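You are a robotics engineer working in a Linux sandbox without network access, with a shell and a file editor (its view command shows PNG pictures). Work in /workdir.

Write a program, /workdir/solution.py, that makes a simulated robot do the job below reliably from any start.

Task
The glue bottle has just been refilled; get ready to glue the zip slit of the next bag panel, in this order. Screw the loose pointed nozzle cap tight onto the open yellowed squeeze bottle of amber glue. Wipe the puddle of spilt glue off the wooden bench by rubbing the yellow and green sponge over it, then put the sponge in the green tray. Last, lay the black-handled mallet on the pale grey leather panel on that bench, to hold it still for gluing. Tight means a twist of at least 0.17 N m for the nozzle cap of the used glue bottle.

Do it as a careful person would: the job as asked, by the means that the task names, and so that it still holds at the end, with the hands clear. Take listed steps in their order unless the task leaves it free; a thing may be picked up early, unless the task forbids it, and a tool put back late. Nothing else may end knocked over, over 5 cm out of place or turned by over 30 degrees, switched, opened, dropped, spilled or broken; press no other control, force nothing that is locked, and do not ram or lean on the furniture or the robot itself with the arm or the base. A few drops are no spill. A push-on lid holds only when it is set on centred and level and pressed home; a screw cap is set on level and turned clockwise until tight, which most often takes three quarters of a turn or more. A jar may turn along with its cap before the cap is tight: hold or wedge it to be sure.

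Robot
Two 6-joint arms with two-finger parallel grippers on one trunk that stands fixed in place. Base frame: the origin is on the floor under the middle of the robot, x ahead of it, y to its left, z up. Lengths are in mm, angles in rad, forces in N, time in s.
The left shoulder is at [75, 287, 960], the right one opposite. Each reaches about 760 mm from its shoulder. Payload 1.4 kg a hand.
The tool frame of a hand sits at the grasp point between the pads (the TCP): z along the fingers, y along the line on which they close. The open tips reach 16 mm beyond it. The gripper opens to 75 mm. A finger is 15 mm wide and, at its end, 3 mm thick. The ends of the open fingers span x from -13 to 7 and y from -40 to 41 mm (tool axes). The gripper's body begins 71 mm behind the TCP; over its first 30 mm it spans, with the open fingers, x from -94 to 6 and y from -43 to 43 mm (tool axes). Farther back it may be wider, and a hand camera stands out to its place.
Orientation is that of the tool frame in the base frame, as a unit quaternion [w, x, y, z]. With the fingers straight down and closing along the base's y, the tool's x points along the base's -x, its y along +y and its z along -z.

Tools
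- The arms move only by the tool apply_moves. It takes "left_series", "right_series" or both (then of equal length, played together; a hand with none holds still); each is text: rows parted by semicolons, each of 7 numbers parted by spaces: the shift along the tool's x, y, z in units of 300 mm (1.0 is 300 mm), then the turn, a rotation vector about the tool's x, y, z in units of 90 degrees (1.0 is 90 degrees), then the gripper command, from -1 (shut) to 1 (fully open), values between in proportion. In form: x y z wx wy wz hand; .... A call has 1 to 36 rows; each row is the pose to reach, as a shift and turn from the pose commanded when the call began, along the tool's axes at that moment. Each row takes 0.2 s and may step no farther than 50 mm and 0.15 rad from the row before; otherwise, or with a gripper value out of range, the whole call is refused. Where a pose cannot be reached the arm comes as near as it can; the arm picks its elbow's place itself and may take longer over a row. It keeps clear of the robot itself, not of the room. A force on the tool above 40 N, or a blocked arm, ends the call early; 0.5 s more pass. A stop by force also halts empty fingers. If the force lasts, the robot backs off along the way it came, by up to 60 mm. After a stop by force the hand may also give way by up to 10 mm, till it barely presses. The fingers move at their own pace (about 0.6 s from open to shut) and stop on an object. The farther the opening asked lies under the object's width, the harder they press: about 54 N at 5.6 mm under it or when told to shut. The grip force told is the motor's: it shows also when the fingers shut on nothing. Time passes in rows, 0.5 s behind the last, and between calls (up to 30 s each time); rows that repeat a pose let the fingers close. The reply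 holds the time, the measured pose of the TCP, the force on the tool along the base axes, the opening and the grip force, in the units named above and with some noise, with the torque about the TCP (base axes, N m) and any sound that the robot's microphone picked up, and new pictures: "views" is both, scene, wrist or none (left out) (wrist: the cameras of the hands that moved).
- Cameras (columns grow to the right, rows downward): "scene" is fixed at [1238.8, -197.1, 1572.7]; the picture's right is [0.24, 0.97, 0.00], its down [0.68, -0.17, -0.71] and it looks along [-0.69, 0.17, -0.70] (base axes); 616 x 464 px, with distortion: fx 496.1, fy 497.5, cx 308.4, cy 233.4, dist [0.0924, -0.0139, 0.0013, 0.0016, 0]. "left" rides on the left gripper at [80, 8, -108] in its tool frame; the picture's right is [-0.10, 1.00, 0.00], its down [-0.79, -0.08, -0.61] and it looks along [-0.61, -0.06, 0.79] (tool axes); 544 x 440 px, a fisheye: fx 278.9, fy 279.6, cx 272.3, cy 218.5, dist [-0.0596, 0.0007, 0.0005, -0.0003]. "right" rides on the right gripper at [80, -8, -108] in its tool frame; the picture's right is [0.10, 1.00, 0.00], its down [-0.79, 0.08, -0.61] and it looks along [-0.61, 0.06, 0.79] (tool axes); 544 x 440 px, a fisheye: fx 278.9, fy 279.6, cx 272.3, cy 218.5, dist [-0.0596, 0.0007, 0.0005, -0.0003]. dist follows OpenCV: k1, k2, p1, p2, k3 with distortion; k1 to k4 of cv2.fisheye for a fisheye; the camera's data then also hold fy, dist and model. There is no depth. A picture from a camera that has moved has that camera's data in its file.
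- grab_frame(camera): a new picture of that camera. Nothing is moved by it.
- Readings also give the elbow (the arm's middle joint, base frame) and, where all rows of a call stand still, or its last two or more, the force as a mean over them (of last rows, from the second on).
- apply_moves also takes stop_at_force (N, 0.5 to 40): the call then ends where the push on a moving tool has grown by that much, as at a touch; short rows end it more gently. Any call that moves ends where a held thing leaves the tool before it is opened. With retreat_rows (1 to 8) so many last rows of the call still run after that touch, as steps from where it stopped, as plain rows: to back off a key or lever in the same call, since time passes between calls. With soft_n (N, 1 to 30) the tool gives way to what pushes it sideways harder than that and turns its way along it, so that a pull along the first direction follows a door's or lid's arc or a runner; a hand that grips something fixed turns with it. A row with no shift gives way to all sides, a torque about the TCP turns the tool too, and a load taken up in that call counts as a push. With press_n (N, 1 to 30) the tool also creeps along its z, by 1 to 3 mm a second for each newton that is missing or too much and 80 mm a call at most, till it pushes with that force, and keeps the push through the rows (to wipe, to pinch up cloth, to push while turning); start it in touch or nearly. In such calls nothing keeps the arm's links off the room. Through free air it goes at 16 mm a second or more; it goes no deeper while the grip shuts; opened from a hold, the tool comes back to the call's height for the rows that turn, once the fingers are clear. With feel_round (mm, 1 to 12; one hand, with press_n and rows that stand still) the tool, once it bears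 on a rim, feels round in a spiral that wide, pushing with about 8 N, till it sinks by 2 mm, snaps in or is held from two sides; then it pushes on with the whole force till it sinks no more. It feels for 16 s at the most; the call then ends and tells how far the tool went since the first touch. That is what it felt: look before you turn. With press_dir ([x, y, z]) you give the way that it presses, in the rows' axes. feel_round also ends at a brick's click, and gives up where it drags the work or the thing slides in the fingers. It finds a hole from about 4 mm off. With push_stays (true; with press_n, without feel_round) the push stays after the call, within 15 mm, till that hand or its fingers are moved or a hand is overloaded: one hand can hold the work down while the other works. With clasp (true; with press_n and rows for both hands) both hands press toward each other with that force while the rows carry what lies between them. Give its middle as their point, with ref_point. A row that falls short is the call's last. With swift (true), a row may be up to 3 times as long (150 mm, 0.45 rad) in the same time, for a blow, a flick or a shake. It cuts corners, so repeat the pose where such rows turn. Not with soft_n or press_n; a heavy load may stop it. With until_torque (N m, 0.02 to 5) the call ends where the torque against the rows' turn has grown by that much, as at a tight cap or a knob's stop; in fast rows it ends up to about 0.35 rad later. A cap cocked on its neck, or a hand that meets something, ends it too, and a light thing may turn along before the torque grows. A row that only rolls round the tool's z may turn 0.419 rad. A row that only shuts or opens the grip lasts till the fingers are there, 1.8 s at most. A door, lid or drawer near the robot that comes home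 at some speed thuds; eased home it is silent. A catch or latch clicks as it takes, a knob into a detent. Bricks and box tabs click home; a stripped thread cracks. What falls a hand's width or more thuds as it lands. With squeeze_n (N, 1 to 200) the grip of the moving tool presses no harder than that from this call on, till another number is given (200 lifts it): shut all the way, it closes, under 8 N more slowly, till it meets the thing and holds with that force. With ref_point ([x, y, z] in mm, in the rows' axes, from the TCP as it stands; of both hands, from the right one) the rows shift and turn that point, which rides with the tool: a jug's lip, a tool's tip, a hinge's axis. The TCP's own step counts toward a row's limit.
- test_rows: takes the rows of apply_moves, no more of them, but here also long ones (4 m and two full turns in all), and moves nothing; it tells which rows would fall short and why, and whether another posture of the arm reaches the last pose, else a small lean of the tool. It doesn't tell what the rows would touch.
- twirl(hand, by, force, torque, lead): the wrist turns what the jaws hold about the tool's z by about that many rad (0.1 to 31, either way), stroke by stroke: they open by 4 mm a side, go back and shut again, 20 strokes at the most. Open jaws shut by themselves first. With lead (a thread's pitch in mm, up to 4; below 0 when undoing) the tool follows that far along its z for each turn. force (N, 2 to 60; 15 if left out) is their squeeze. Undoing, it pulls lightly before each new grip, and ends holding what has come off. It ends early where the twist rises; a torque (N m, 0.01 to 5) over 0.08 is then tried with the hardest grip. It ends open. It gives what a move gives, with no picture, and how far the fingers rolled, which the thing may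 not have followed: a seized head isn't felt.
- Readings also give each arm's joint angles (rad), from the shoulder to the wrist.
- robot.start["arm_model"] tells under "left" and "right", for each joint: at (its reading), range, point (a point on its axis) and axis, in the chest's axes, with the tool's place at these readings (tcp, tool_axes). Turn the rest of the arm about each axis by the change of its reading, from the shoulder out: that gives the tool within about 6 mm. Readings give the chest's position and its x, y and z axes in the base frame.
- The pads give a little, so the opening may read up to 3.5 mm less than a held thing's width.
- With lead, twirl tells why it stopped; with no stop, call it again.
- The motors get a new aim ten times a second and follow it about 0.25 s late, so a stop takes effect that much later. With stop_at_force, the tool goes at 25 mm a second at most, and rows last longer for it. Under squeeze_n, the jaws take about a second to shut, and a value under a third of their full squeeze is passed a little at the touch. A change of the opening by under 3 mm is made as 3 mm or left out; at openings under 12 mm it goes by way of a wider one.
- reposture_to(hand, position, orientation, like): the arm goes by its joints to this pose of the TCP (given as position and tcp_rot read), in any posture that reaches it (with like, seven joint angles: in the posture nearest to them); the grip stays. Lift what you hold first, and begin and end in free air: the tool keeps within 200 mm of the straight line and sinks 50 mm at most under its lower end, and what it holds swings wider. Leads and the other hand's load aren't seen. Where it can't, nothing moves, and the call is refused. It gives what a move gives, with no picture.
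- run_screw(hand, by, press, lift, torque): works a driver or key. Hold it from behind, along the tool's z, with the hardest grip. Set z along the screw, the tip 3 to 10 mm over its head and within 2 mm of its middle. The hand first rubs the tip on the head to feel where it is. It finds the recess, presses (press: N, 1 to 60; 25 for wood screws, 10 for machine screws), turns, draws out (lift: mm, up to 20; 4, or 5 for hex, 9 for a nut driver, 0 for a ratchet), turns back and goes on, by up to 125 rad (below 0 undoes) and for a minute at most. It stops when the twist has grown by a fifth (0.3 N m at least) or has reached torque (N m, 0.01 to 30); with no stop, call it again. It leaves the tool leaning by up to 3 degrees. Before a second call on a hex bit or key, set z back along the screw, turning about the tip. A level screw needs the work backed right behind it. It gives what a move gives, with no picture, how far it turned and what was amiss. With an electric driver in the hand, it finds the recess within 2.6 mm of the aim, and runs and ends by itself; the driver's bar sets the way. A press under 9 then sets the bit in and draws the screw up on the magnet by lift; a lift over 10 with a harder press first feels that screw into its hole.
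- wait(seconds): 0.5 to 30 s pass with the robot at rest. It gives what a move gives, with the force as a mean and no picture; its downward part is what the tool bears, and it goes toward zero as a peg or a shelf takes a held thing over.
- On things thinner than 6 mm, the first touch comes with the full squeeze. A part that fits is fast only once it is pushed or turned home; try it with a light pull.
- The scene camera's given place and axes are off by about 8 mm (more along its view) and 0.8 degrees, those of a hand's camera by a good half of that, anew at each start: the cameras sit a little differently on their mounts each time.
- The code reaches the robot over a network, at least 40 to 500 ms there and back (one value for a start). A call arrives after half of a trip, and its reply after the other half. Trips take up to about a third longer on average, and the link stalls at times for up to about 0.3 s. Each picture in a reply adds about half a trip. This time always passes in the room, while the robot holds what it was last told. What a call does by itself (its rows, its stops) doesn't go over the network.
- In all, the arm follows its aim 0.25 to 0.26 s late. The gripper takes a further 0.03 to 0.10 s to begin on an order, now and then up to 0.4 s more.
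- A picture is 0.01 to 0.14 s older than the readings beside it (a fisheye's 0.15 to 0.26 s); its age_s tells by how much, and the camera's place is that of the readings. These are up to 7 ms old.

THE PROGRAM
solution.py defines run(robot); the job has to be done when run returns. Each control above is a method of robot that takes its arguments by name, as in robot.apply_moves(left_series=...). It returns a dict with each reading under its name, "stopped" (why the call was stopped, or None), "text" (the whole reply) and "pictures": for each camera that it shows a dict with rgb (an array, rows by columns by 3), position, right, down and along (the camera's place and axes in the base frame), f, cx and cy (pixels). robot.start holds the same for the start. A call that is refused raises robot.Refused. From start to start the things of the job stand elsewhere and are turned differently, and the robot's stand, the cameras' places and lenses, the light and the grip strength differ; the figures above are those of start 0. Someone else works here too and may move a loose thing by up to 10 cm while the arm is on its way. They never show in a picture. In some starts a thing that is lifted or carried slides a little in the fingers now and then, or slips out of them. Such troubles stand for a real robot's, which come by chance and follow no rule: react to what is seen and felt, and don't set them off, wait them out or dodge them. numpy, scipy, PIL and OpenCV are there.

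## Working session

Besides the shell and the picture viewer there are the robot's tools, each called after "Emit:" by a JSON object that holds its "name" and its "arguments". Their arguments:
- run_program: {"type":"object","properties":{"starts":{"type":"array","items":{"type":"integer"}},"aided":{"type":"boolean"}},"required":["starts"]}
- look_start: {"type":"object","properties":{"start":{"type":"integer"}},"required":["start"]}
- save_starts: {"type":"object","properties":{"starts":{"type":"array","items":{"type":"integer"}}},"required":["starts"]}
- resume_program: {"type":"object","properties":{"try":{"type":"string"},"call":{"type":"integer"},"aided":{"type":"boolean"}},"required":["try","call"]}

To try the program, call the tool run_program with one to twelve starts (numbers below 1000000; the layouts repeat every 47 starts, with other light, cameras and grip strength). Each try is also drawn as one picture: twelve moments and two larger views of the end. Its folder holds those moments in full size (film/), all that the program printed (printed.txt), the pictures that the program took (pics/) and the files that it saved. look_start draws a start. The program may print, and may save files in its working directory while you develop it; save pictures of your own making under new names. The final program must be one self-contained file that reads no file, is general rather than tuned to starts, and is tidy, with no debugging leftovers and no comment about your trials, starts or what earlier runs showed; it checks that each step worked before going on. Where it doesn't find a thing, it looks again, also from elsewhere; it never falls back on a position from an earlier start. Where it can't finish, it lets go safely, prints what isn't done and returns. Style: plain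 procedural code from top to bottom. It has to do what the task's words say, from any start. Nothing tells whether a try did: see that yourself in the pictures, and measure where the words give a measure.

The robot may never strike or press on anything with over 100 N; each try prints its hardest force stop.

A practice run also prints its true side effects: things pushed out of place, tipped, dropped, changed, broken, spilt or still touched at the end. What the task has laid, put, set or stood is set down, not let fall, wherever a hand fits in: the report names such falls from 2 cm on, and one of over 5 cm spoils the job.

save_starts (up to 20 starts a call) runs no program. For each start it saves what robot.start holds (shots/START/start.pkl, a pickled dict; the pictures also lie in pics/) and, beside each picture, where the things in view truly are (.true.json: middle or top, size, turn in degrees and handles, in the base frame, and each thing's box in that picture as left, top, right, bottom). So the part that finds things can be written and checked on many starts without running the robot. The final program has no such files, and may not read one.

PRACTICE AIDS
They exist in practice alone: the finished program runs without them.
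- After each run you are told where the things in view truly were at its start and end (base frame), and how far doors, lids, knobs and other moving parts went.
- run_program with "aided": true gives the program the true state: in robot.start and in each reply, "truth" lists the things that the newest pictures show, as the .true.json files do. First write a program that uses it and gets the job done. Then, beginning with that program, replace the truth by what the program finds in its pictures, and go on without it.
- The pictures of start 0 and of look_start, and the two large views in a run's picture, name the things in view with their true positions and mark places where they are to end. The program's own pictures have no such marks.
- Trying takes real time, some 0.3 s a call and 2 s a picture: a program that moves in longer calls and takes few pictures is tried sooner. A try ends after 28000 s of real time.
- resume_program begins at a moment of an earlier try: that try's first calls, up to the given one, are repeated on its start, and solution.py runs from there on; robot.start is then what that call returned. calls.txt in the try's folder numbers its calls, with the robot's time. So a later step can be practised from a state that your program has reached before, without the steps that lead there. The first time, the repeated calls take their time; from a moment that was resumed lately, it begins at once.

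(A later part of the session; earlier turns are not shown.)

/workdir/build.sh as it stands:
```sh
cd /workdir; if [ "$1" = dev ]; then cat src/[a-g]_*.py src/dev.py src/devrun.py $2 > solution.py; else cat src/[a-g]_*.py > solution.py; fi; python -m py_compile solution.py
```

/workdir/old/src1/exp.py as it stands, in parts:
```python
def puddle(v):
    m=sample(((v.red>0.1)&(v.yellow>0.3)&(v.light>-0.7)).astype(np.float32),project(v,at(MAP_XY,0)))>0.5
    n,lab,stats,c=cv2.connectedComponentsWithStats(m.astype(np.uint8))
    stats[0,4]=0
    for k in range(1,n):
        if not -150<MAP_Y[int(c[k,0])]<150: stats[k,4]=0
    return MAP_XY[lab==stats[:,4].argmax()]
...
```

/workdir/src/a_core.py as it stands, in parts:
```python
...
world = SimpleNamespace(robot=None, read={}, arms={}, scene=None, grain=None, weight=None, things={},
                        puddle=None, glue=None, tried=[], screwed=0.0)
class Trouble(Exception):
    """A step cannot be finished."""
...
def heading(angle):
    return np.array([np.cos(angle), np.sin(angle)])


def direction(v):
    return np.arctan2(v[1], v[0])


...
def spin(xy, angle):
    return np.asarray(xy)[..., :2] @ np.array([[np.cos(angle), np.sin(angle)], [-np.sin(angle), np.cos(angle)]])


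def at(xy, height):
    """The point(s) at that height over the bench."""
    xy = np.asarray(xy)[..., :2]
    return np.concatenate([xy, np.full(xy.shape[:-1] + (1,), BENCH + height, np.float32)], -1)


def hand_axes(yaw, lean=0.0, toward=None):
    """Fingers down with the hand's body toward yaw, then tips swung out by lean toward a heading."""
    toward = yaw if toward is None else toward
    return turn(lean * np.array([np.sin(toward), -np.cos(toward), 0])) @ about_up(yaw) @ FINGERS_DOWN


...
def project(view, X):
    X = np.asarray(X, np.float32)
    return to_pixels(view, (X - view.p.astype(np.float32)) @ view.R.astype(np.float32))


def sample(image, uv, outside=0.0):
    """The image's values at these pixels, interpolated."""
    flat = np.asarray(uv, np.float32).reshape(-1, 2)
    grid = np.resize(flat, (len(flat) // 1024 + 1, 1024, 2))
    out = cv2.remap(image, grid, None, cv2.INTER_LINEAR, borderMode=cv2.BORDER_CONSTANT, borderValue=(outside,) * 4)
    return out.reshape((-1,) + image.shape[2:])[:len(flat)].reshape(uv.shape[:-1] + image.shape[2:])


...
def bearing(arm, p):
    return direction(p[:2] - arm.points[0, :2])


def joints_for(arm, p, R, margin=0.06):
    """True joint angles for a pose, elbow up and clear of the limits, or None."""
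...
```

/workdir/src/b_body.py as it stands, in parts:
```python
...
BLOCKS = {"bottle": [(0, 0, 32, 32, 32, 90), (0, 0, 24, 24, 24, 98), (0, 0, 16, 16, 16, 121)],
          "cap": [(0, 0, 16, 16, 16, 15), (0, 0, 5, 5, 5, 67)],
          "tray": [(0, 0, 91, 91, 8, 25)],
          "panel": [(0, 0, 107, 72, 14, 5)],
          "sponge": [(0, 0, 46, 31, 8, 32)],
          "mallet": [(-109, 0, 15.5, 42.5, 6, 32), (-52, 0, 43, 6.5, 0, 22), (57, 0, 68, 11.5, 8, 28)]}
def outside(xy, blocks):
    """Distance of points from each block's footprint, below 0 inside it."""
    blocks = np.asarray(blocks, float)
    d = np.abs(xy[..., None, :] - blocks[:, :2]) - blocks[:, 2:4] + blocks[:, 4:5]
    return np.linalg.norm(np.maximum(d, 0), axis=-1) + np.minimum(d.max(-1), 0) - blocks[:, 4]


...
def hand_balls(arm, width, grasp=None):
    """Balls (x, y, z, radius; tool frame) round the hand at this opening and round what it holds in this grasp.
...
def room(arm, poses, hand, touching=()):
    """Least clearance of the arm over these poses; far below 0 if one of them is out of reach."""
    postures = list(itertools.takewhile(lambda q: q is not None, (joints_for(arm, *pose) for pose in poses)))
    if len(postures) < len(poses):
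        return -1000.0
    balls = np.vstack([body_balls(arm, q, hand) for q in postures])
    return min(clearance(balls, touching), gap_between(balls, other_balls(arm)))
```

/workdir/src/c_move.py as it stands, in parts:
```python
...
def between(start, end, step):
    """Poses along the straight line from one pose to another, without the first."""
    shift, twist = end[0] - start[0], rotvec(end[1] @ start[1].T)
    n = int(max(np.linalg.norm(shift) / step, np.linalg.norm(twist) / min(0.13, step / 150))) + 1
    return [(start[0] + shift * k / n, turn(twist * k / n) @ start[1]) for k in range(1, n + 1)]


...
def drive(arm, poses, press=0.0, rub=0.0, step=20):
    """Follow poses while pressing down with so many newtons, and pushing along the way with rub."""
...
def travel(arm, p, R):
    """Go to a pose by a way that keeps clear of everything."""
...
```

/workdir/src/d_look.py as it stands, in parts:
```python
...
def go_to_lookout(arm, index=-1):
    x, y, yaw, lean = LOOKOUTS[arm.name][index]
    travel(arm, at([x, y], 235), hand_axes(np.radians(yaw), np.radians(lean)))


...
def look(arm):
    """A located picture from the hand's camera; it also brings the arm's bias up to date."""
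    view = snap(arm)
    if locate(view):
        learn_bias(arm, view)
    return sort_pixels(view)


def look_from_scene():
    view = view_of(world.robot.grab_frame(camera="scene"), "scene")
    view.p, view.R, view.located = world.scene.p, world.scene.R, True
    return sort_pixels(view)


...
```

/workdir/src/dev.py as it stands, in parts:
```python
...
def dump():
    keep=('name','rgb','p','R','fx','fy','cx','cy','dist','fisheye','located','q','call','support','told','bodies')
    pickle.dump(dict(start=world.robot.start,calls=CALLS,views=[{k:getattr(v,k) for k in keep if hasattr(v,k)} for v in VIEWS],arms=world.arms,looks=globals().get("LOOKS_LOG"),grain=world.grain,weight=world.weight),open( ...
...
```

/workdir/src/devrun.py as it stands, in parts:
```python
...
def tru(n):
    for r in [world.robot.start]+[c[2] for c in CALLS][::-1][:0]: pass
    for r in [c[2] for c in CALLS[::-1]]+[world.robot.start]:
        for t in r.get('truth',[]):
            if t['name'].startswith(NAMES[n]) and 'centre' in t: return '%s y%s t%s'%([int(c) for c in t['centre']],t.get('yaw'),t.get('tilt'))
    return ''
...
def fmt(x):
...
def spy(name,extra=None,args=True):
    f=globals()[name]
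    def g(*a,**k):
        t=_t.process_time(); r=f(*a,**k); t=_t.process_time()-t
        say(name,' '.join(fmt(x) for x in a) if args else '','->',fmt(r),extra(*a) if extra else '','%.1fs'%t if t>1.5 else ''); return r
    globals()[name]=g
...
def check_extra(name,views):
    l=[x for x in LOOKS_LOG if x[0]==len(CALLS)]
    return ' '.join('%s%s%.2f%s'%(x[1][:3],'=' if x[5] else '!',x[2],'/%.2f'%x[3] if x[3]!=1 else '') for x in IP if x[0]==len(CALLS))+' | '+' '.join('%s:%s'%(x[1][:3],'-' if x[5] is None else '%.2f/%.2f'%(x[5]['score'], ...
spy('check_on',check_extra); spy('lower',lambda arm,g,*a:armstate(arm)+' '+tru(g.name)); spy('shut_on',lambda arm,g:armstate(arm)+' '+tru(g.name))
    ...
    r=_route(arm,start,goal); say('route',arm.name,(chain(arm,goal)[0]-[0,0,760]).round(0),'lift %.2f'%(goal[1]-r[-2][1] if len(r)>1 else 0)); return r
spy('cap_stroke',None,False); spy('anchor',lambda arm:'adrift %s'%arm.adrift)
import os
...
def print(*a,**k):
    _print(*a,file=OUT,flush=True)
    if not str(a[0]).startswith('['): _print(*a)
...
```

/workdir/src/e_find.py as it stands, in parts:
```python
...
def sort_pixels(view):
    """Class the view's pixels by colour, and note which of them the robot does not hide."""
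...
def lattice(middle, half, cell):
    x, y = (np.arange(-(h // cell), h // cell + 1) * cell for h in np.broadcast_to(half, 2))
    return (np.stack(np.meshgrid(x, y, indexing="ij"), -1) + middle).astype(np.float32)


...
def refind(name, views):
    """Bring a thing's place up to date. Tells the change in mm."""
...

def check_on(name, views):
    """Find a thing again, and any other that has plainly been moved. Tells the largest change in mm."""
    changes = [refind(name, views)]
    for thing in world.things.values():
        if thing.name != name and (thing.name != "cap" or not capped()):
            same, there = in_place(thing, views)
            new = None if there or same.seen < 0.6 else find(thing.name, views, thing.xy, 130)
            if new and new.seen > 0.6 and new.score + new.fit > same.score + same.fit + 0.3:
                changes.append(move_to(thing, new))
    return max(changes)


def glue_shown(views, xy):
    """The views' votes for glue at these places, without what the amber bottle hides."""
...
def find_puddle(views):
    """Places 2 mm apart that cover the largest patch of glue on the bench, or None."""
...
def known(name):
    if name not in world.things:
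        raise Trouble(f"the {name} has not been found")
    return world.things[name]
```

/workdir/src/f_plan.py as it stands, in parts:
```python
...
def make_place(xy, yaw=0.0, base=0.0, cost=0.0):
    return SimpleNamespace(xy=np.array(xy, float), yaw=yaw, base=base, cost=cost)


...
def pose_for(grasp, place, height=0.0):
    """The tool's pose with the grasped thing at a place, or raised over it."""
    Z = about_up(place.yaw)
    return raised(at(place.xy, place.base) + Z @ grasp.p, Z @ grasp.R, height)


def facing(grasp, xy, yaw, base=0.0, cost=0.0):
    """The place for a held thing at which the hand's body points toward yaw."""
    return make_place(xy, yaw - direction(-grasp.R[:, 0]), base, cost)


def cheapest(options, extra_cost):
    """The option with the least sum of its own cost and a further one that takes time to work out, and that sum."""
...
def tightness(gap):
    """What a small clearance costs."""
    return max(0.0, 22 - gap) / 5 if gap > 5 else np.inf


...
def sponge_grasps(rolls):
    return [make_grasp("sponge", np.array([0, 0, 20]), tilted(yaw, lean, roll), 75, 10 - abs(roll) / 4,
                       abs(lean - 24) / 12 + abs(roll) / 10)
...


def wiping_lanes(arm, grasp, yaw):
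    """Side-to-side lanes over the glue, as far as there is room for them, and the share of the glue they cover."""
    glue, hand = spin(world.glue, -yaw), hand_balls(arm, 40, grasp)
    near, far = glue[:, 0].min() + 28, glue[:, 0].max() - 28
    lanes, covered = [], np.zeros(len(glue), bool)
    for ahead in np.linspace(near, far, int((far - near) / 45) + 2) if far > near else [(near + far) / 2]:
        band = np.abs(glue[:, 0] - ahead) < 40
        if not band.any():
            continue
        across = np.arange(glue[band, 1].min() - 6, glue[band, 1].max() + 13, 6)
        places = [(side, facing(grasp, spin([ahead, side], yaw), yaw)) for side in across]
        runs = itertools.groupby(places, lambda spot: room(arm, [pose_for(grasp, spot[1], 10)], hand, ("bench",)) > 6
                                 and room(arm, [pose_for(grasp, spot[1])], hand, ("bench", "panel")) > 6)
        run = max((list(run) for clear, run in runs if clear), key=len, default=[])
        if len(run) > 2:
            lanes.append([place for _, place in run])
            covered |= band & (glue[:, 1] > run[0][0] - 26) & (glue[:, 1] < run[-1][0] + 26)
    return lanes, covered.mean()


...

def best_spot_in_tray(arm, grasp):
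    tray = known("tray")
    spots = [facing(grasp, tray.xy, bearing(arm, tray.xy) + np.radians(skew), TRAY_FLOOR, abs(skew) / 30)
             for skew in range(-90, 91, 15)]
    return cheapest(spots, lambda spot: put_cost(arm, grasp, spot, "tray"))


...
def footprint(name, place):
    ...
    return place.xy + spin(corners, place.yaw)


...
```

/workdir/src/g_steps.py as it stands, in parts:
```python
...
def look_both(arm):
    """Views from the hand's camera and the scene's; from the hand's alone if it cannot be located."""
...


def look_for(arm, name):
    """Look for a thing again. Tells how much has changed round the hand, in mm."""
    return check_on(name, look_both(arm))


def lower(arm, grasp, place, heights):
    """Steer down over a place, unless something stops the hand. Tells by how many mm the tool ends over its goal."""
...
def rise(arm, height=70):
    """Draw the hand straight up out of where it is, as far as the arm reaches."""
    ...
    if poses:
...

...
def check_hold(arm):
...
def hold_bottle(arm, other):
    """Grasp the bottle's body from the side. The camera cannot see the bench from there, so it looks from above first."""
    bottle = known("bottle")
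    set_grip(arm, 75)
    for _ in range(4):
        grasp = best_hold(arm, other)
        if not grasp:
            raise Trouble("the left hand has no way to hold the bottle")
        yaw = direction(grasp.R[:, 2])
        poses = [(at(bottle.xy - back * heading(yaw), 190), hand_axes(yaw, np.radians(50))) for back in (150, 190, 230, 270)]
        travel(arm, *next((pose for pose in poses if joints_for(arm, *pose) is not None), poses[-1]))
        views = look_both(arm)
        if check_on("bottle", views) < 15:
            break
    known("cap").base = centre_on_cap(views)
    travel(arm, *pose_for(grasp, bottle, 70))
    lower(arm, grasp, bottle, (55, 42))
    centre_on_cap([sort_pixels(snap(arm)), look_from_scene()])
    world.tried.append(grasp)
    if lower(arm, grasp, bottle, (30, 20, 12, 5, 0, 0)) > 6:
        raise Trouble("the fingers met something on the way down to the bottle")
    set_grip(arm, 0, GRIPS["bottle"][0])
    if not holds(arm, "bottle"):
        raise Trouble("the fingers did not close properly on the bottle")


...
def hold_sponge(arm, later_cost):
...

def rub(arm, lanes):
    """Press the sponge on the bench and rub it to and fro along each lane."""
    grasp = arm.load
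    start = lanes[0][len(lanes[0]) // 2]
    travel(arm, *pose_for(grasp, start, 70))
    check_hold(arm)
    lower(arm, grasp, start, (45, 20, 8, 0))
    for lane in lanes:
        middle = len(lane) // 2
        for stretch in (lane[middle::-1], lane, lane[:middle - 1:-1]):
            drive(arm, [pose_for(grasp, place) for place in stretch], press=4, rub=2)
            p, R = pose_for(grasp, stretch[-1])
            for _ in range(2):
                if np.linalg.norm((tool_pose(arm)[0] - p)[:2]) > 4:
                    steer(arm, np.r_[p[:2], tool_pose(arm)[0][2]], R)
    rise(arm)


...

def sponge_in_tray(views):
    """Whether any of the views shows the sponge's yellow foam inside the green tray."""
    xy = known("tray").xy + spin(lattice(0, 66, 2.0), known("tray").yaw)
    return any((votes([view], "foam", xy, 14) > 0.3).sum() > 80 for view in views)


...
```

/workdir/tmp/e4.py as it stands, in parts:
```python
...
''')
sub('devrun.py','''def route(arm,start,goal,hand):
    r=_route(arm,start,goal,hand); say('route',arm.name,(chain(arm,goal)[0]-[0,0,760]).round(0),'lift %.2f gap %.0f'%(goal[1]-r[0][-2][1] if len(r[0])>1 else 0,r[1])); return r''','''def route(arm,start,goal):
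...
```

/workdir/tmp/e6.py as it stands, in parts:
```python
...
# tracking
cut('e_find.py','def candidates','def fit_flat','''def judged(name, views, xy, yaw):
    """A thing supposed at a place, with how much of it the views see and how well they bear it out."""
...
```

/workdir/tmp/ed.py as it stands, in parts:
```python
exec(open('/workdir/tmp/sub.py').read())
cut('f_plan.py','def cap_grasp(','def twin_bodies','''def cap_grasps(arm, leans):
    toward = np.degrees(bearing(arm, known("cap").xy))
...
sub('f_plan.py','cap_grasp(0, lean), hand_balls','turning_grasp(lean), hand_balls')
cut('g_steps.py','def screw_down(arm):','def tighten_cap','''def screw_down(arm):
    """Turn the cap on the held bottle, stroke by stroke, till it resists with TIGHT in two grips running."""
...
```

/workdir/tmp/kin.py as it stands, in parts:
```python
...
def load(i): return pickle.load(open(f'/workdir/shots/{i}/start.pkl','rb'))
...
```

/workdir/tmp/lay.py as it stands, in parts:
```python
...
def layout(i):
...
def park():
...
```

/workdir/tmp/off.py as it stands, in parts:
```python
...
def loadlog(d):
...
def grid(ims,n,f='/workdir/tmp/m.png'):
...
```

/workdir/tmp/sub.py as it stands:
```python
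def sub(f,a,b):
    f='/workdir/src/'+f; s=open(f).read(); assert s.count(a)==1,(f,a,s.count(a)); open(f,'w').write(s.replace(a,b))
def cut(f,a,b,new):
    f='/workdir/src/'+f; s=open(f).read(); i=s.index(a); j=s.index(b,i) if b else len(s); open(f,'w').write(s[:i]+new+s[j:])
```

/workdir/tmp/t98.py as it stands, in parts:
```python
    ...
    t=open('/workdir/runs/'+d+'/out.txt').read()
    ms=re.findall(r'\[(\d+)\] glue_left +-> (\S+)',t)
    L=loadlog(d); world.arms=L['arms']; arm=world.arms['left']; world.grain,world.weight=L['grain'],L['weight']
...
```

```bash
cd /workdir && cat tmp/lay.py; cat tmp/t41.py | head -40; ls shots | tr '\n' ' '
```

```text
exec(open('/workdir/tmp/off.py').read())
import time
sys.path.insert(0,'/workdir/tmp'); import kin
def tr(i,n):
    for k in (i,i+47):
        if k>59: break
        for c in ('scene','left','right'):
            for t in kin.truth(k,c):
                if t['name'].startswith(n) and 'centre' in t: return t
def axis(t):
    c=np.array(t['corners'])[:,:2]; return direction(max([c[1]-c[0],c[2]-c[1]],key=np.linalg.norm))
def mk(n,xy,yaw): return SimpleNamespace(name=n,xy=np.array(xy[:2],float),yaw=yaw,base=0.0)
def layout(i):
    st=kin.load(i); world.read.update(st); world.arms={n:make_arm(n,st) for n in ('left','right')}
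    T={}
    T['bottle']=mk('bottle',tr(i,'used')['centre'],0); T['cap']=mk('cap',tr(i,'nozz')['centre'],0)
    T['sponge']=mk('sponge',tr(i,'spon')['centre'],axis(tr(i,'spon'))); T['panel']=mk('panel',tr(i,'top pan')['centre'],np.radians(71))
    t=tr(i,'tray'); T['tray']=mk('tray',t['centre'],np.radians(t['yaw'])) if t else mk('tray',[560,400],0)
    T['mallet']=mk('mallet',tr(i,'two')['centre'],np.radians(tr(i,'two')['yaw']-90))
    world.things=T; return T
def park():
    for a in world.arms.values():
        x,y,yaw,lean=LOOKOUTS[a.name][-1]; q=joints_for(a,at([x,y],235),hand_axes(np.radians(yaw),np.radians(lean)))
        j=np.zeros(7); j[JOINTS]=q; world.read[a.name+'_joint angles']=j
world.weight=(MAP_XY[...,0]>330)*1.0
exec(open('/workdir/tmp/lay.py').read())
for i in eval(sys.argv[1]):
    T=layout(i); T['cap'].xy=T['bottle'].xy; T['cap'].base=106; park(); arm=world.arms['right']; t=time.time()
    if len(sys.argv)>2:
        for n in ('bottle','mallet','panel'): T[n].xy=T[n].xy+[float(sys.argv[2]),0]
    try:
        rests=rests_on_panel()
        U=usable(mallet_lifts(), lambda g: best_rest(arm,g,rests)[1]); t1=time.time()-t; n=0; s=''
        while n<4:
            g,c=cheapest(U,lambda g:pick_cost(arm,g,T['mallet']))
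            if c<U[0].cost+5: break
            t2=time.time(); f=best_slide(arm,U,mallet_slides()); n+=1
            if not f: s+=' NOSLIDE'; break
            e=f[1][-1]
            s+=' [s%.0f w%.0f: %s %+.0f n%d %.0fs]'%(f[0].p[0],f[0].width,(e.xy-T['mallet'].xy).round(),np.degrees(e.yaw-T['mallet'].yaw),len(f[1])-1,time.time()-t2)
            T['mallet'].xy,T['mallet'].yaw=e.xy,e.yaw
        g=g or U[0]; r=best_rest(arm,g,rests)[0]
        print(i,len(U),'%.1f %.1f'%(U[0].cost,c),'s%.0f'%g.p[0],'l%.0f r%.0f'%(np.degrees(np.arccos(-g.R[2,2])),np.degrees(g.R[2,1])),spin(r.xy-T['panel'].xy,-T['panel'].yaw).round(),'%.0f'%np.degrees(wrapped(r.yaw-T['panel'].yaw)),'o%.0f'%overhang(r),s,flush=True)
    except Trouble as e: print(i,e)
0 1 10 11 12 13 14 15 16 17 18 19 2 20 21 22 23 24 25 26 27 28 29 3 30 31 32 33 34 35 36 37 38 39 4 40 41 42 43 44 45 46 47 48 49 5 50 51 52 53 54 55 56 57 58 59 6 7 8 9 
```

```bash
cd /workdir && cat > tmp/t100.py <<'E'
exec(open('/workdir/tmp/off.py').read())
import re
P={}
for d in sorted(glob.glob('/workdir/runs/03[2-8]*')):
    d=d.split('/')[-1]
    if d[:3] in ('036','037'): continue
    t=open('/workdir/runs/'+d+'/out.txt').read()
    L=loadlog(d); world.arms=L['arms']
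    b=np.array(re.findall(r'bottleP\(\[([^\]]*)\]',t)[0].split(),float); world.things['bottle']=SimpleNamespace(xy=b)
    m=re.findall(r'panelP\(\[([^\]]*)\] (-?\d+)',t)[0]; pxy=np.array(m[0].split(),float); pyaw=np.radians(float(m[1]))
    sv=[sort_pixels(v) for v in L['V'] if v.call<=12 and (v.located or v.name=='scene') and hasattr(v,'bodies')]
    pud=find_puddle(sv); own=spin(pud-pxy,-pyaw); P[d]=own
    b2=re.findall(r'cap_on_bottle +-> True P\(\[([^\]]*)\]',t)
    b2=np.array(b2[-1].split(),float) if b2 else b
    print(d,len(pud),own.mean(0).round(0),'gap %.0f -> %.0f'%(np.linalg.norm(pud-b,axis=1).min()-32,np.linalg.norm(pud-b2,axis=1).min()-32),flush=True)
pickle.dump(P,open('/workdir/tmp/pud.pkl','wb'))
E
python tmp/t100.py 2>&1 | tail -32; cat > tmp/t101.py <<'E'
exec(open('/workdir/tmp/lay.py').read())
own=pickle.load(open('/workdir/tmp/pud.pkl','rb'))['035_start314']; o=[]
for i in range(47):
    T=layout(i); pud=T['panel'].xy+spin(own,T['panel'].yaw); d=np.linalg.norm(pud-T['bottle'].xy,axis=1)
    o.append((round(d.min()-32),i,round(np.degrees(direction(T['bottle'].xy-pud[d.argmin()]))),round(outside(spin(pud-T['mallet'].xy,-T['mallet'].yaw),BLOCKS['mallet']).min())))
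print(sorted(o))
E
python tmp/t101.py
```

```text
032_start294 1841 [-78. 174.] gap 123 -> 127
032_start295 1871 [-78. 175.] gap 151 -> 154
032_start296 1910 [-78. 175.] gap -0 -> -4
032_start302 1836 [-78. 174.] gap 184 -> 184
032_start303 1881 [-80. 174.] gap 145 -> 149
032_start320 1859 [-79. 173.] gap 146 -> 144
033_start297 1883 [-76. 174.] gap 121 -> 121
033_start329 1844 [-79. 175.] gap 57 -> 59
033_start343 1877 [-76. 174.] gap 4 -> 2
033_start356 1888 [-78. 174.] gap 136 -> 137
033_start367 1878 [-79. 173.] gap 145 -> 148
033_start375 1832 [-77. 175.] gap 33 -> 42
034_start298 1912 [-79. 176.] gap 92 -> 91
034_start299 1790 [-77. 175.] gap 91 -> 95
034_start300 1911 [-80. 174.] gap 46 -> 48
034_start301 1823 [-82. 175.] gap 96 -> 103
034_start305 1875 [-79. 175.] gap 102 -> 101
034_start306 1907 [-78. 176.] gap 45 -> 42
035_start307 1913 [-80. 175.] gap 114 -> 118
035_start308 1849 [-77. 174.] gap 118 -> 119
035_start312 1722 [-81. 174.] gap 111 -> 115
035_start313 1906 [-77. 176.] gap 125 -> 127
035_start314 1886 [-78. 175.] gap 146 -> 147
035_start315 1868 [-79. 173.] gap 29 -> 30
038_start316 1854 [-77. 175.] gap 145 -> 145
038_start317 1772 [-82. 174.] gap 31 -> 31
038_start318 1807 [-77. 174.] gap 60 -> 67
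038_start319 1866 [-79. 174.] gap 19 -> 21
038_start321 1768 [-81. 174.] gap 53 -> 56
038_start322 1791 [-78. 175.] gap 80 -> 80
[(3, 14, -92, 128), (14, 11, -92, 213), (14, 37, -70, 153), (22, 6, -118, 163), (23, 5, -94, 194), (29, 46, -87, 193), (34, 33, -143, 171), (35, 28, -78, 272), (35, 35, -118, 161), (42, 24, -136, 294), (42, 45, -97, 164), (45, 22, -65, 274), (48, 18, -124, 87), (51, 0, -71, 173), (55, 39, -128, 240), (59, 44, -141, 289), (61, 36, -121, 209), (65, 9, -89, 297), (78, 40, -93, 163), (86, 4, -121, 250), (86, 16, -65, 281), (89, 17, -86, 214), (91, 19, -68, 267), (94, 43, -99, 196), (99, 23, -84, 184), (100, 8, -117, 261), (103, 1, -100, 191), (105, 3, -113, 233), (105, 30, -67, 322), (112, 42, -99, 226), (113, 25, -93, 333), (117, 7, -119, 250), (117, 26, -94, 265), (122, 15, -113, 179), (125, 12, -110, 255), (125, 31, -95, 189), (129, 41, -88, 272), (131, 27, -71, 349), (133, 10, -81, 256), (137, 2, -84, 298), (142, 34, -78, 321), (143, 32, -80, 327), (145, 21, -93, 201), (146, 38, -98, 274), (151, 13, -112, 245), (169, 29, -78, 324), (181, 20, -81, 297)]
```

```bash
cd /workdir && python - <<'E'
exec(open('/workdir/tmp/sub.py').read())
cut('f_plan.py','def wiping_lanes(','def best_spot_in_tray','''def wiping_room(arm, grasp, places, heights):
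    return room(arm, [pose_for(grasp, place, height) for place in places for height in heights],
                hand_balls(arm, 40, grasp), ("bench",))


def wiping_starts(arm, grasp, yaw):
    """Places for the sponge that together cover the glue, as far as there is room, and the share of it that they cover."""
    glue = spin(world.glue[::len(world.glue) // 300 + 1], -yaw)
    spots = lattice(glue.mean(0), np.ptp(glue, axis=0) / 2 + 40, 5.0).reshape(-1, 2)
    soaks = 1 - np.exp(outside(glue - spots[:, None], BLOCKS["sponge"])[..., 0].clip(None, 0) / 7)     # less near its rim
    wet, places = np.ones(len(glue)), []
    while (soaks @ wet).max() > 0.015 * len(glue):
        best = (soaks @ wet).argmax()
        place = facing(grasp, spin(spots[best], yaw), yaw)
        if all(wiping_room(arm, grasp, [place], [height]) > 5 for height in (0, 35, 70)):
            places.append(place)
            wet *= 1 - soaks[best]
        soaks[best] = 0
    return places, 1 - wet.mean()


def best_wipe(arm, grasp):
    """The starting places that cover most of the glue, those nearest the bottle first, and the share that they cover."""
    best, most = [], 0.0
    for skew in (0, -20, 20, -40, 40, -60, 60):
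        places, share = wiping_starts(arm, grasp, bearing(arm, world.glue.mean(0)) + np.radians(skew))
        if share > most + 0.005:
            best, most = places, share
        if most > 0.985:
            break
    return sorted(best, key=lambda place: np.linalg.norm(place.xy - known("bottle").xy)), most


def stroke_from(arm, grasp, start):
    """The other end of a rubbing stroke: over the middle of the puddle, where there is room."""
    ends = [make_place(start.xy + length * heading(angle), start.yaw)
            for length in (70, 50, 30, 15) for angle in np.radians(np.arange(0, 360, 20))]
    for end in ends:
        end.cost = (np.linalg.norm(end.xy - world.puddle.mean(0)) - 2 * np.linalg.norm(end.xy - start.xy)) / 15
    return cheapest(ends, lambda end: tightness(wiping_room(arm, grasp, [make_place((start.xy + end.xy) / 2, end.yaw), end], [0])))[0]


''')
cut('g_steps.py','def rub(','def sponge_in_tray','''def rub(arm, starts):
    """Press the sponge down at each of these places and rub it inward and back, so that no glue is pushed outward."""
    grasp = arm.load
    for start in starts:
        travel(arm, *pose_for(grasp, start, 70))
        check_hold(arm)
        if start is starts[0] and look_for(arm) > 10:
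            return
        if lower(arm, grasp, start, (45, 30, 18, 8, 0)) > 15:
            raise Trouble("the sponge met something on the way down")
        end = stroke_from(arm, grasp, start) or start
        here, there = pose_for(grasp, start), pose_for(grasp, end)
        drive(arm, [here] * 3, press=4)
        drive(arm, between(here, there, 6) + between(there, here, 6) + between(here, there, 6), press=4, rub=2)
        rise(arm, 45)


def glue_left(arm):
    """The places in and round the puddle at which the hand's camera or the scene's shows glue."""
    middle = world.puddle.mean(0)
    poses = [(at(middle, 235), hand_axes(bearing(arm, middle), np.radians(lean))) for lean in (8, 16, 24, 32)]
    travel(arm, *next((pose for pose in poses if joints_for(arm, *pose) is not None), poses[-1]))
    view = look(arm)
    go_to_lookout(arm)
    xy = lattice(middle, 130, 2.0).reshape(-1, 2)
    xy = xy[cdist(xy, world.puddle[::7]).min(1) < 45]
    left = xy[np.any([glue_shown([view], xy) > 0.1 for view in [view] * view.located + [look_from_scene()]], 0)]
    return left[(cdist(left, left) < 4.5).sum(1) > 4]


def wipe_spill():
    """Rub the sponge over the glue till the cameras show none, or only a trace that it cannot get at."""
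    arm = world.arms["left"]
    if world.puddle is None:
        raise Trouble("the puddle has not been found")
    shares = {}

    def later_cost(grasp):
        lean = round(grasp.R[2, 2], 2)
        if lean not in shares:
            shares[lean] = best_wipe(arm, grasp)[1]
        return 40 * (1 - shares[lean]) + best_spot_in_tray(arm, grasp)[1]

    for rounds_left in range(5, -1, -1):
        world.glue = glue_left(arm)
        if not len(world.glue) or not rounds_left:
            break
        hold_sponge(arm, later_cost)
        starts, share = best_wipe(arm, arm.load)
        if share < 0.15:
            break
        rub(arm, starts)
    if len(world.glue) > 0.08 * len(world.puddle):
        raise Trouble("some glue is still on the bench")
    if len(world.glue):
        print(f"A trace of glue, about {4 * len(world.glue)} square mm, could not be wiped up.")


''')
sub('g_steps.py','''def look_for(arm, name):
    """Look for a thing again. Tells how much has changed round the hand, in mm."""
    return check_on(name, look_both(arm))''','''def look_for(arm, *names):
    """Look for these things again. Tells how much has changed round the hand, in mm."""
    return check_on(names, look_both(arm))''')
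sub('g_steps.py','check_on("bottle", views)','check_on(["bottle"], views)')
sub('e_find.py','''def check_on(name, views):
    """Find a thing again, and any other that has plainly been moved. Tells the largest change in mm."""
    changes = [refind(name, views)]
    for thing in world.things.values():
        if thing.name != name and''','''def check_on(names, views):
    """Find these things again, and any other that has plainly been moved. Tells the largest change in mm."""
    changes = [0.0] + [refind(name, views) for name in names]
    for thing in world.things.values():
        if thing.name not in names and''')
sub('devrun.py',"""+' now '+fmt(world.things[name])+' true '+tru(name)""","""+''.join(' now '+fmt(world.things[n])+' true '+tru(n) for n in name)""")
E
cat > tmp/t102.py <<'E'
exec(open('/workdir/tmp/lay.py').read())
own=pickle.load(open('/workdir/tmp/pud.pkl','rb'))['035_start314']; ims=[]
for i in eval(sys.argv[1]):
    T=layout(i); T['cap'].xy=T['bottle'].xy; T['cap'].base=106; park(); arm=world.arms['left']; del T['sponge']
    pud=T['panel'].xy+spin(own,T['panel'].yaw); world.puddle=pud; xy=lattice(pud.mean(0),100,2.0).reshape(-1,2)
    world.glue=xy[(cdist(xy,pud).min(1)<6)&(np.linalg.norm(xy-T['bottle'].xy,axis=1)>37)]
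    o=[]; res=[]
    for g in sponge_grasps([0])[:5]:
        t=time.time(); pl,sh=best_wipe(arm,g); o.append('%.3f n%d y%s %.1fs'%(sh,len(pl),'%.0f'%np.degrees(pl[0].yaw+direction(-g.R[:,0])) if pl else '-',time.time()-t)); res.append((40*(1-sh)+g.cost,g,pl))
    print(i,o,flush=True)
    _,g,pl=min(res,key=lambda r:r[0]); im=np.full((380,380,3),255,np.uint8); mid=pud.mean(0)
    px=lambda xy:(190-(np.asarray(xy)-mid)*1.3)[...,::-1].astype(np.int32)
    for p in px(world.glue): cv2.circle(im,tuple(map(int,p)),1,(0,140,255),-1)
    cv2.circle(im,tuple(map(int,px(T['bottle'].xy))),42,(0,0,255),1); cv2.polylines(im,[px(footprint('panel',T['panel'])[[0,1,3,2]])],True,(128,128,128),1)
    for k,p in enumerate(pl):
        cv2.polylines(im,[px(footprint('sponge',p)[[0,1,3,2]])],True,(0,128,0),1); e=stroke_from(arm,g,p) or p
        cv2.arrowedLine(im,tuple(map(int,px(p.xy))),tuple(map(int,px(e.xy))),(255,0,0),1); cv2.putText(im,str(k),tuple(map(int,px(p.xy))),0,0.5,(0,0,0),1)
    cv2.putText(im,'%d lean %.0f'%(i,np.degrees(np.arccos(-g.R[2,2]))),(2,14),0,0.5,(0,0,0),1); ims.append(im)
grid(ims,4)
E
python tmp/t102.py "[14,11,37,6,5,33,35,20]"
```

```text
14 ['0.937 n7 y8 1.8s', '0.930 n7 y-92 1.7s', '0.946 n7 y-32 1.5s', '0.946 n6 y-72 1.5s', '0.959 n7 y-12 1.4s']
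11 ['0.928 n6 y-17 1.2s', '0.978 n8 y-97 1.2s', '0.980 n7 y-97 1.0s', '0.980 n7 y-97 1.0s', '0.980 n7 y-97 1.0s']
37 ['0.937 n7 y23 1.2s', '0.959 n7 y-57 1.2s', '0.979 n8 y-37 0.8s', '0.979 n8 y-37 0.8s', '0.979 n8 y-37 0.7s']
6 ['0.766 n5 y-14 1.3s', '0.979 n7 y-34 0.8s', '0.983 n7 y-34 0.7s', '0.985 n7 y-34 0.1s', '0.988 n7 y-34 0.0s']
5 ['0.961 n6 y3 1.0s', '0.978 n7 y-97 0.8s', '0.983 n7 y-37 0.5s', '0.983 n7 y-37 0.6s', '0.983 n7 y-37 0.5s']
33 ['0.973 n6 y-37 0.8s', '0.974 n6 y-37 0.5s', '0.983 n7 y-97 0.6s', '0.983 n7 y-97 0.8s', '0.983 n7 y-97 0.9s']
35 ['0.986 n7 y-41 0.0s', '0.986 n7 y-41 0.0s', '0.986 n7 y-41 0.0s', '0.986 n7 y-41 0.0s', '0.986 n7 y-41 0.0s']
20 ['0.816 n5 y-61 1.1s', '0.986 n7 y-41 0.0s', '0.986 n7 y-41 0.0s', '0.986 n7 y-41 0.0s', '0.986 n7 y-41 0.0s']
```

View /workdir/tmp/m.png

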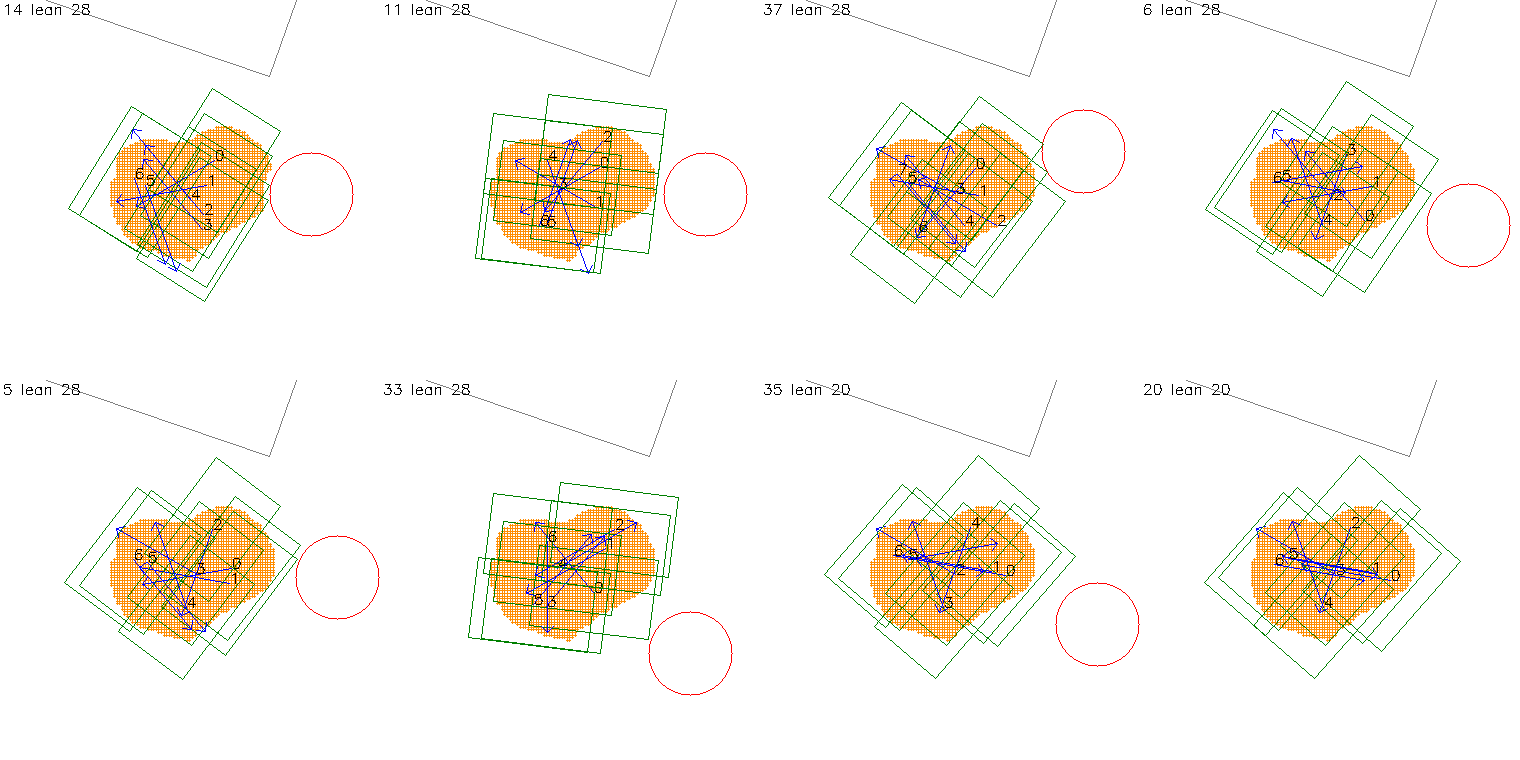

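```bash
cd /workdir && python - <<'E'
exec(open('/workdir/tmp/sub.py').read())
cut('f_plan.py','    soaks = 1 - np.exp','def best_wipe','''    depth = -outside(glue - spots[:, None], BLOCKS["sponge"])[..., 0]
    gains = np.tanh(depth.clip(0) / 9) / len(glue)         # the sponge soaks up less near its rim
    share, places = 0.0, []
    while gains.sum(1).max() > 0.012:
        best = gains.sum(1).argmax()
        place = facing(grasp, spin(spots[best], yaw), yaw)
        if all(wiping_room(arm, grasp, [place], [height]) > 6 for height in (0, 35, 70)):
            places.append(place)
            share += gains[best].sum()
            gains = (gains - gains[best]).clip(0)
        gains[best] = 0
    return places, share


''')
sub('f_plan.py','if most > 0.985:','if most > 0.975:')
E
python tmp/t102.py "[14,11,37,6,5,33,35,20]"
```

```text
14 ['0.918 n7 y28 2.0s', '0.909 n7 y-92 2.0s', '0.941 n7 y-72 1.7s', '0.941 n7 y-72 1.7s', '0.941 n7 y-72 1.7s']
11 ['0.897 n5 y3 1.5s', '0.931 n7 y-77 1.5s', '0.964 n7 y-97 1.2s', '0.964 n7 y-97 1.2s', '0.964 n7 y-97 1.2s']
37 ['0.886 n5 y23 1.5s', '0.933 n6 y-77 1.4s', '0.958 n7 y-97 1.1s', '0.958 n7 y-97 1.1s', '0.958 n7 y-97 1.0s']
6 ['0.749 n5 y-14 1.6s', '0.952 n6 y-34 1.0s', '0.966 n7 y-34 0.9s', '0.969 n7 y-34 1.0s', '0.965 n6 y-34 1.0s']
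5 ['0.940 n5 y-17 1.2s', '0.969 n7 y-97 1.0s', '0.963 n7 y-37 0.7s', '0.968 n7 y-37 0.7s', '0.968 n7 y-37 0.7s']
33 ['0.962 n6 y-37 0.9s', '0.963 n6 y-37 0.7s', '0.963 n6 y-37 0.7s', '0.963 n6 y-37 0.9s', '0.963 n6 y-37 1.1s']
35 ['0.963 n6 y-21 0.8s', '0.967 n7 y-41 0.5s', '0.968 n7 y-41 0.4s', '0.969 n7 y-41 0.6s', '0.969 n7 y-41 0.7s']
20 ['0.803 n5 y-61 1.5s', '0.969 n7 y-41 0.5s', '0.969 n7 y-41 0.4s', '0.969 n7 y-41 0.3s', '0.969 n7 y-41 0.3s']
```

View /workdir/tmp/m.png

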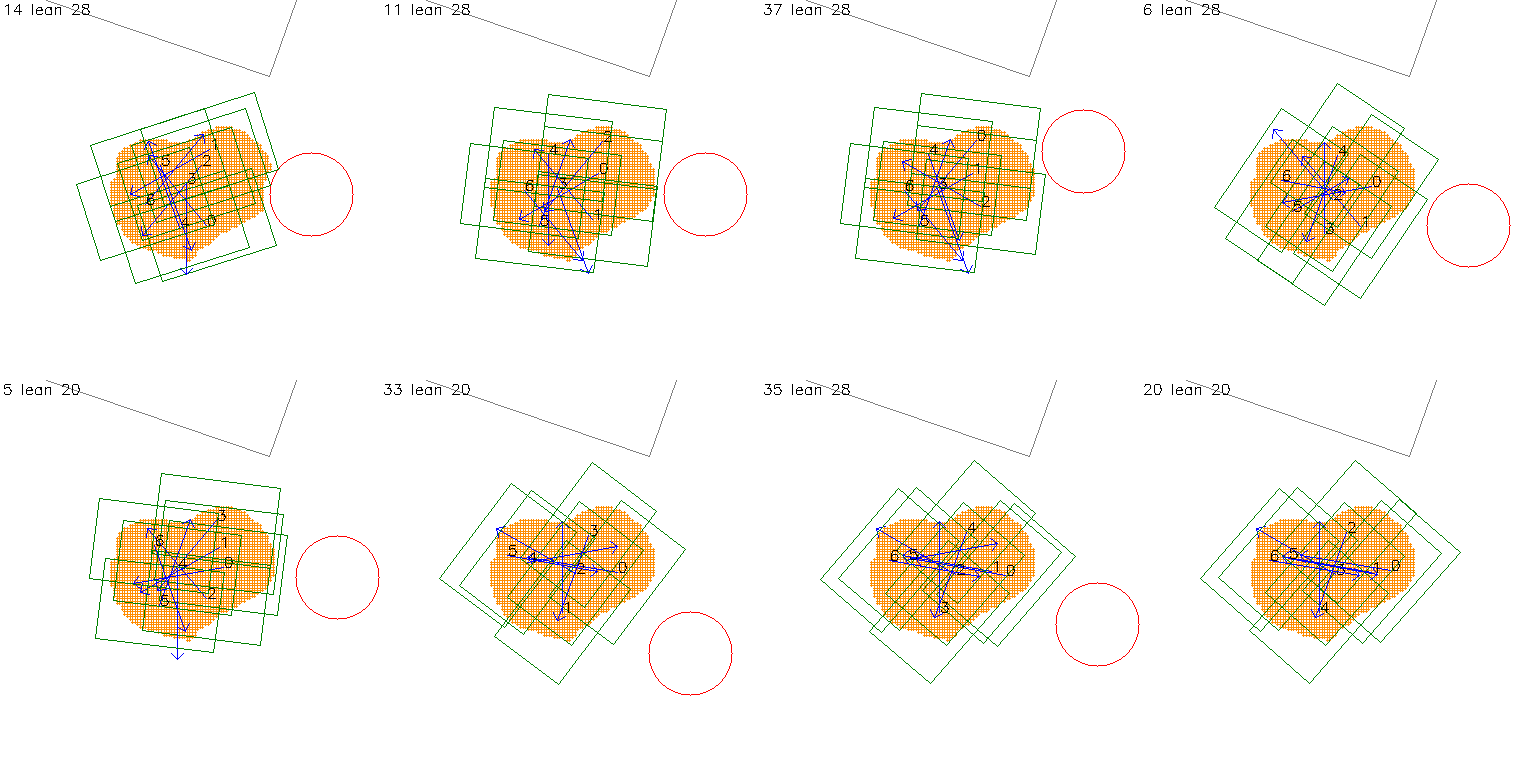

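```bash
cd /workdir && python - <<'E'
exec(open('/workdir/tmp/sub.py').read())
sub('f_plan.py','''    gains = np.tanh(depth.clip(0) / 9) / len(glue)         # the sponge soaks up less near its rim
''','''    outer = np.linalg.norm(glue - glue.mean(0), axis=1) ** 4 + 20 ** 4        # the strokes cross the inner glue anyway
    gains = np.tanh(depth.clip(0) / 7) * outer / outer.sum()                  # the sponge soaks up less near its rim
''')
sub('f_plan.py','> 0.012:','> 0.025:')
sub('f_plan.py','if most > 0.975:','if most > 0.96:')
sub('f_plan.py','most + 0.005','most + 0.01')
E
python tmp/t102.py "[14,11,37,6,5,33,35,20]"
```

```text
14 ['0.822 n4 y28 2.0s', '0.821 n6 y-92 2.1s', '0.871 n5 y-92 1.9s', '0.871 n5 y-92 1.8s', '0.871 n5 y-92 1.9s']
11 ['0.761 n3 y-17 1.5s', '0.858 n5 y-97 1.6s', '0.924 n6 y-57 1.4s', '0.917 n5 y-37 1.4s', '0.917 n5 y-37 1.4s']
37 ['0.729 n4 y3 1.5s', '0.886 n5 y-77 1.6s', '0.925 n5 y-77 1.3s', '0.925 n5 y-77 1.3s', '0.925 n5 y-77 1.3s']
6 ['0.591 n3 y-14 1.5s', '0.925 n4 y-34 1.1s', '0.959 n5 y-34 1.0s', '0.966 n5 y-34 0.1s', '0.959 n4 y-34 1.0s']
5 ['0.895 n4 y-17 1.3s', '0.973 n6 y-97 1.1s', '0.963 n5 y-37 0.1s', '0.971 n5 y-37 0.1s', '0.971 n5 y-37 0.1s']
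33 ['0.959 n4 y-37 1.0s', '0.961 n4 y-37 0.0s', '0.961 n4 y-37 0.0s', '0.961 n4 y-37 0.0s', '0.961 n4 y-37 0.0s']
35 ['0.964 n4 y-1 0.5s', '0.952 n4 y-41 0.4s', '0.965 n6 y19 0.4s', '0.952 n4 y-41 0.6s', '0.952 n4 y-41 0.7s']
20 ['0.619 n4 y-61 1.3s', '0.964 n5 y-1 0.2s', '0.964 n4 y-1 0.2s', '0.964 n4 y-1 0.2s', '0.964 n4 y-1 0.2s']
```

View /workdir/tmp/m.png

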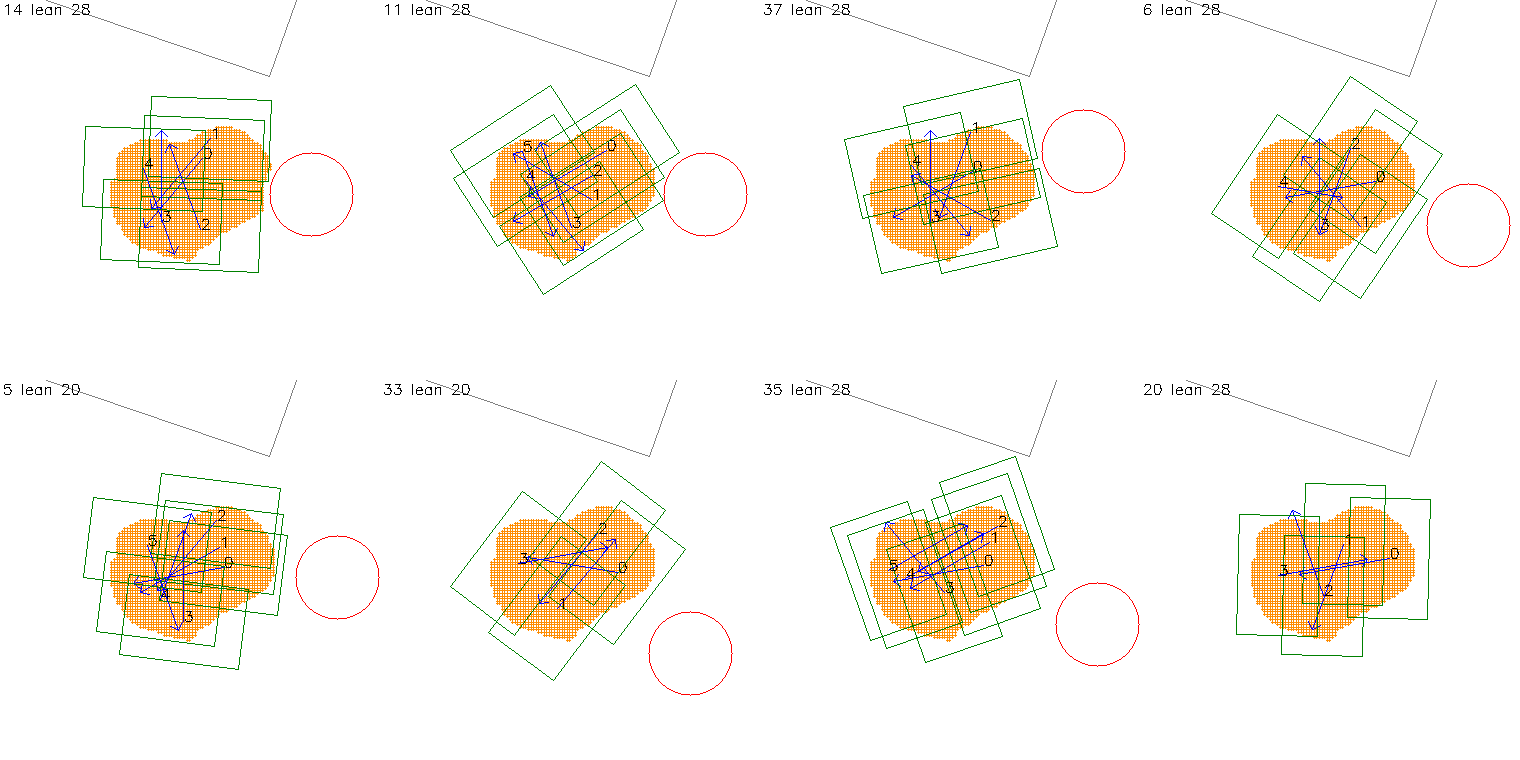

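```bash
cd /workdir && python - <<'E'
exec(open('/workdir/tmp/sub.py').read())
sub('f_plan.py','if most > 0.96:','if most > 0.95:')
sub('devrun.py',"spy('cap_stroke',None,False);","spy('best_wipe',None,False); spy('cap_stroke',None,False);")
E
cat > tmp/t103.py <<'E'
exec(open('/workdir/tmp/off.py').read())
import re
ims=[]
for d in sorted(sum([glob.glob('/workdir/runs/'+a+'*') for a in sys.argv[1:]],[])):
    d=d.split('/')[-1]; t=open('/workdir/runs/'+d+'/out.txt').read()
    ms=re.findall(r'\[(\d+)\] glue_left +-> (\S+)',t)
    if not ms: continue
    L=loadlog(d); m=re.findall(r'panelP\(\[([^\]]*)\] (-?\d+)',t)[0]; mid=np.array(m[0].split(),float)+spin([-78,175],np.radians(float(m[1])))
    print(d,[r for c,r in ms]); g=lattice(mid,110,1.0)
    for c,r in ms[1:]:
        c=int(c); vs=[[v for v in L['V'] if v.name=='left' and v.call<=c][-1],L['by'][c]]
        for v in vs:
            im=sample(v.rgb[:,:,::-1].copy(),project(v,at(g,0)))[::-1,::-1].copy(); cv2.putText(im,d[9:]+' '+r,(2,12),0,0.4,(255,255,255),1); ims.append(cv2.resize(im,(190,190)))
grid(ims,8)
E
sh build.sh dev
```

```text
(no output)
```

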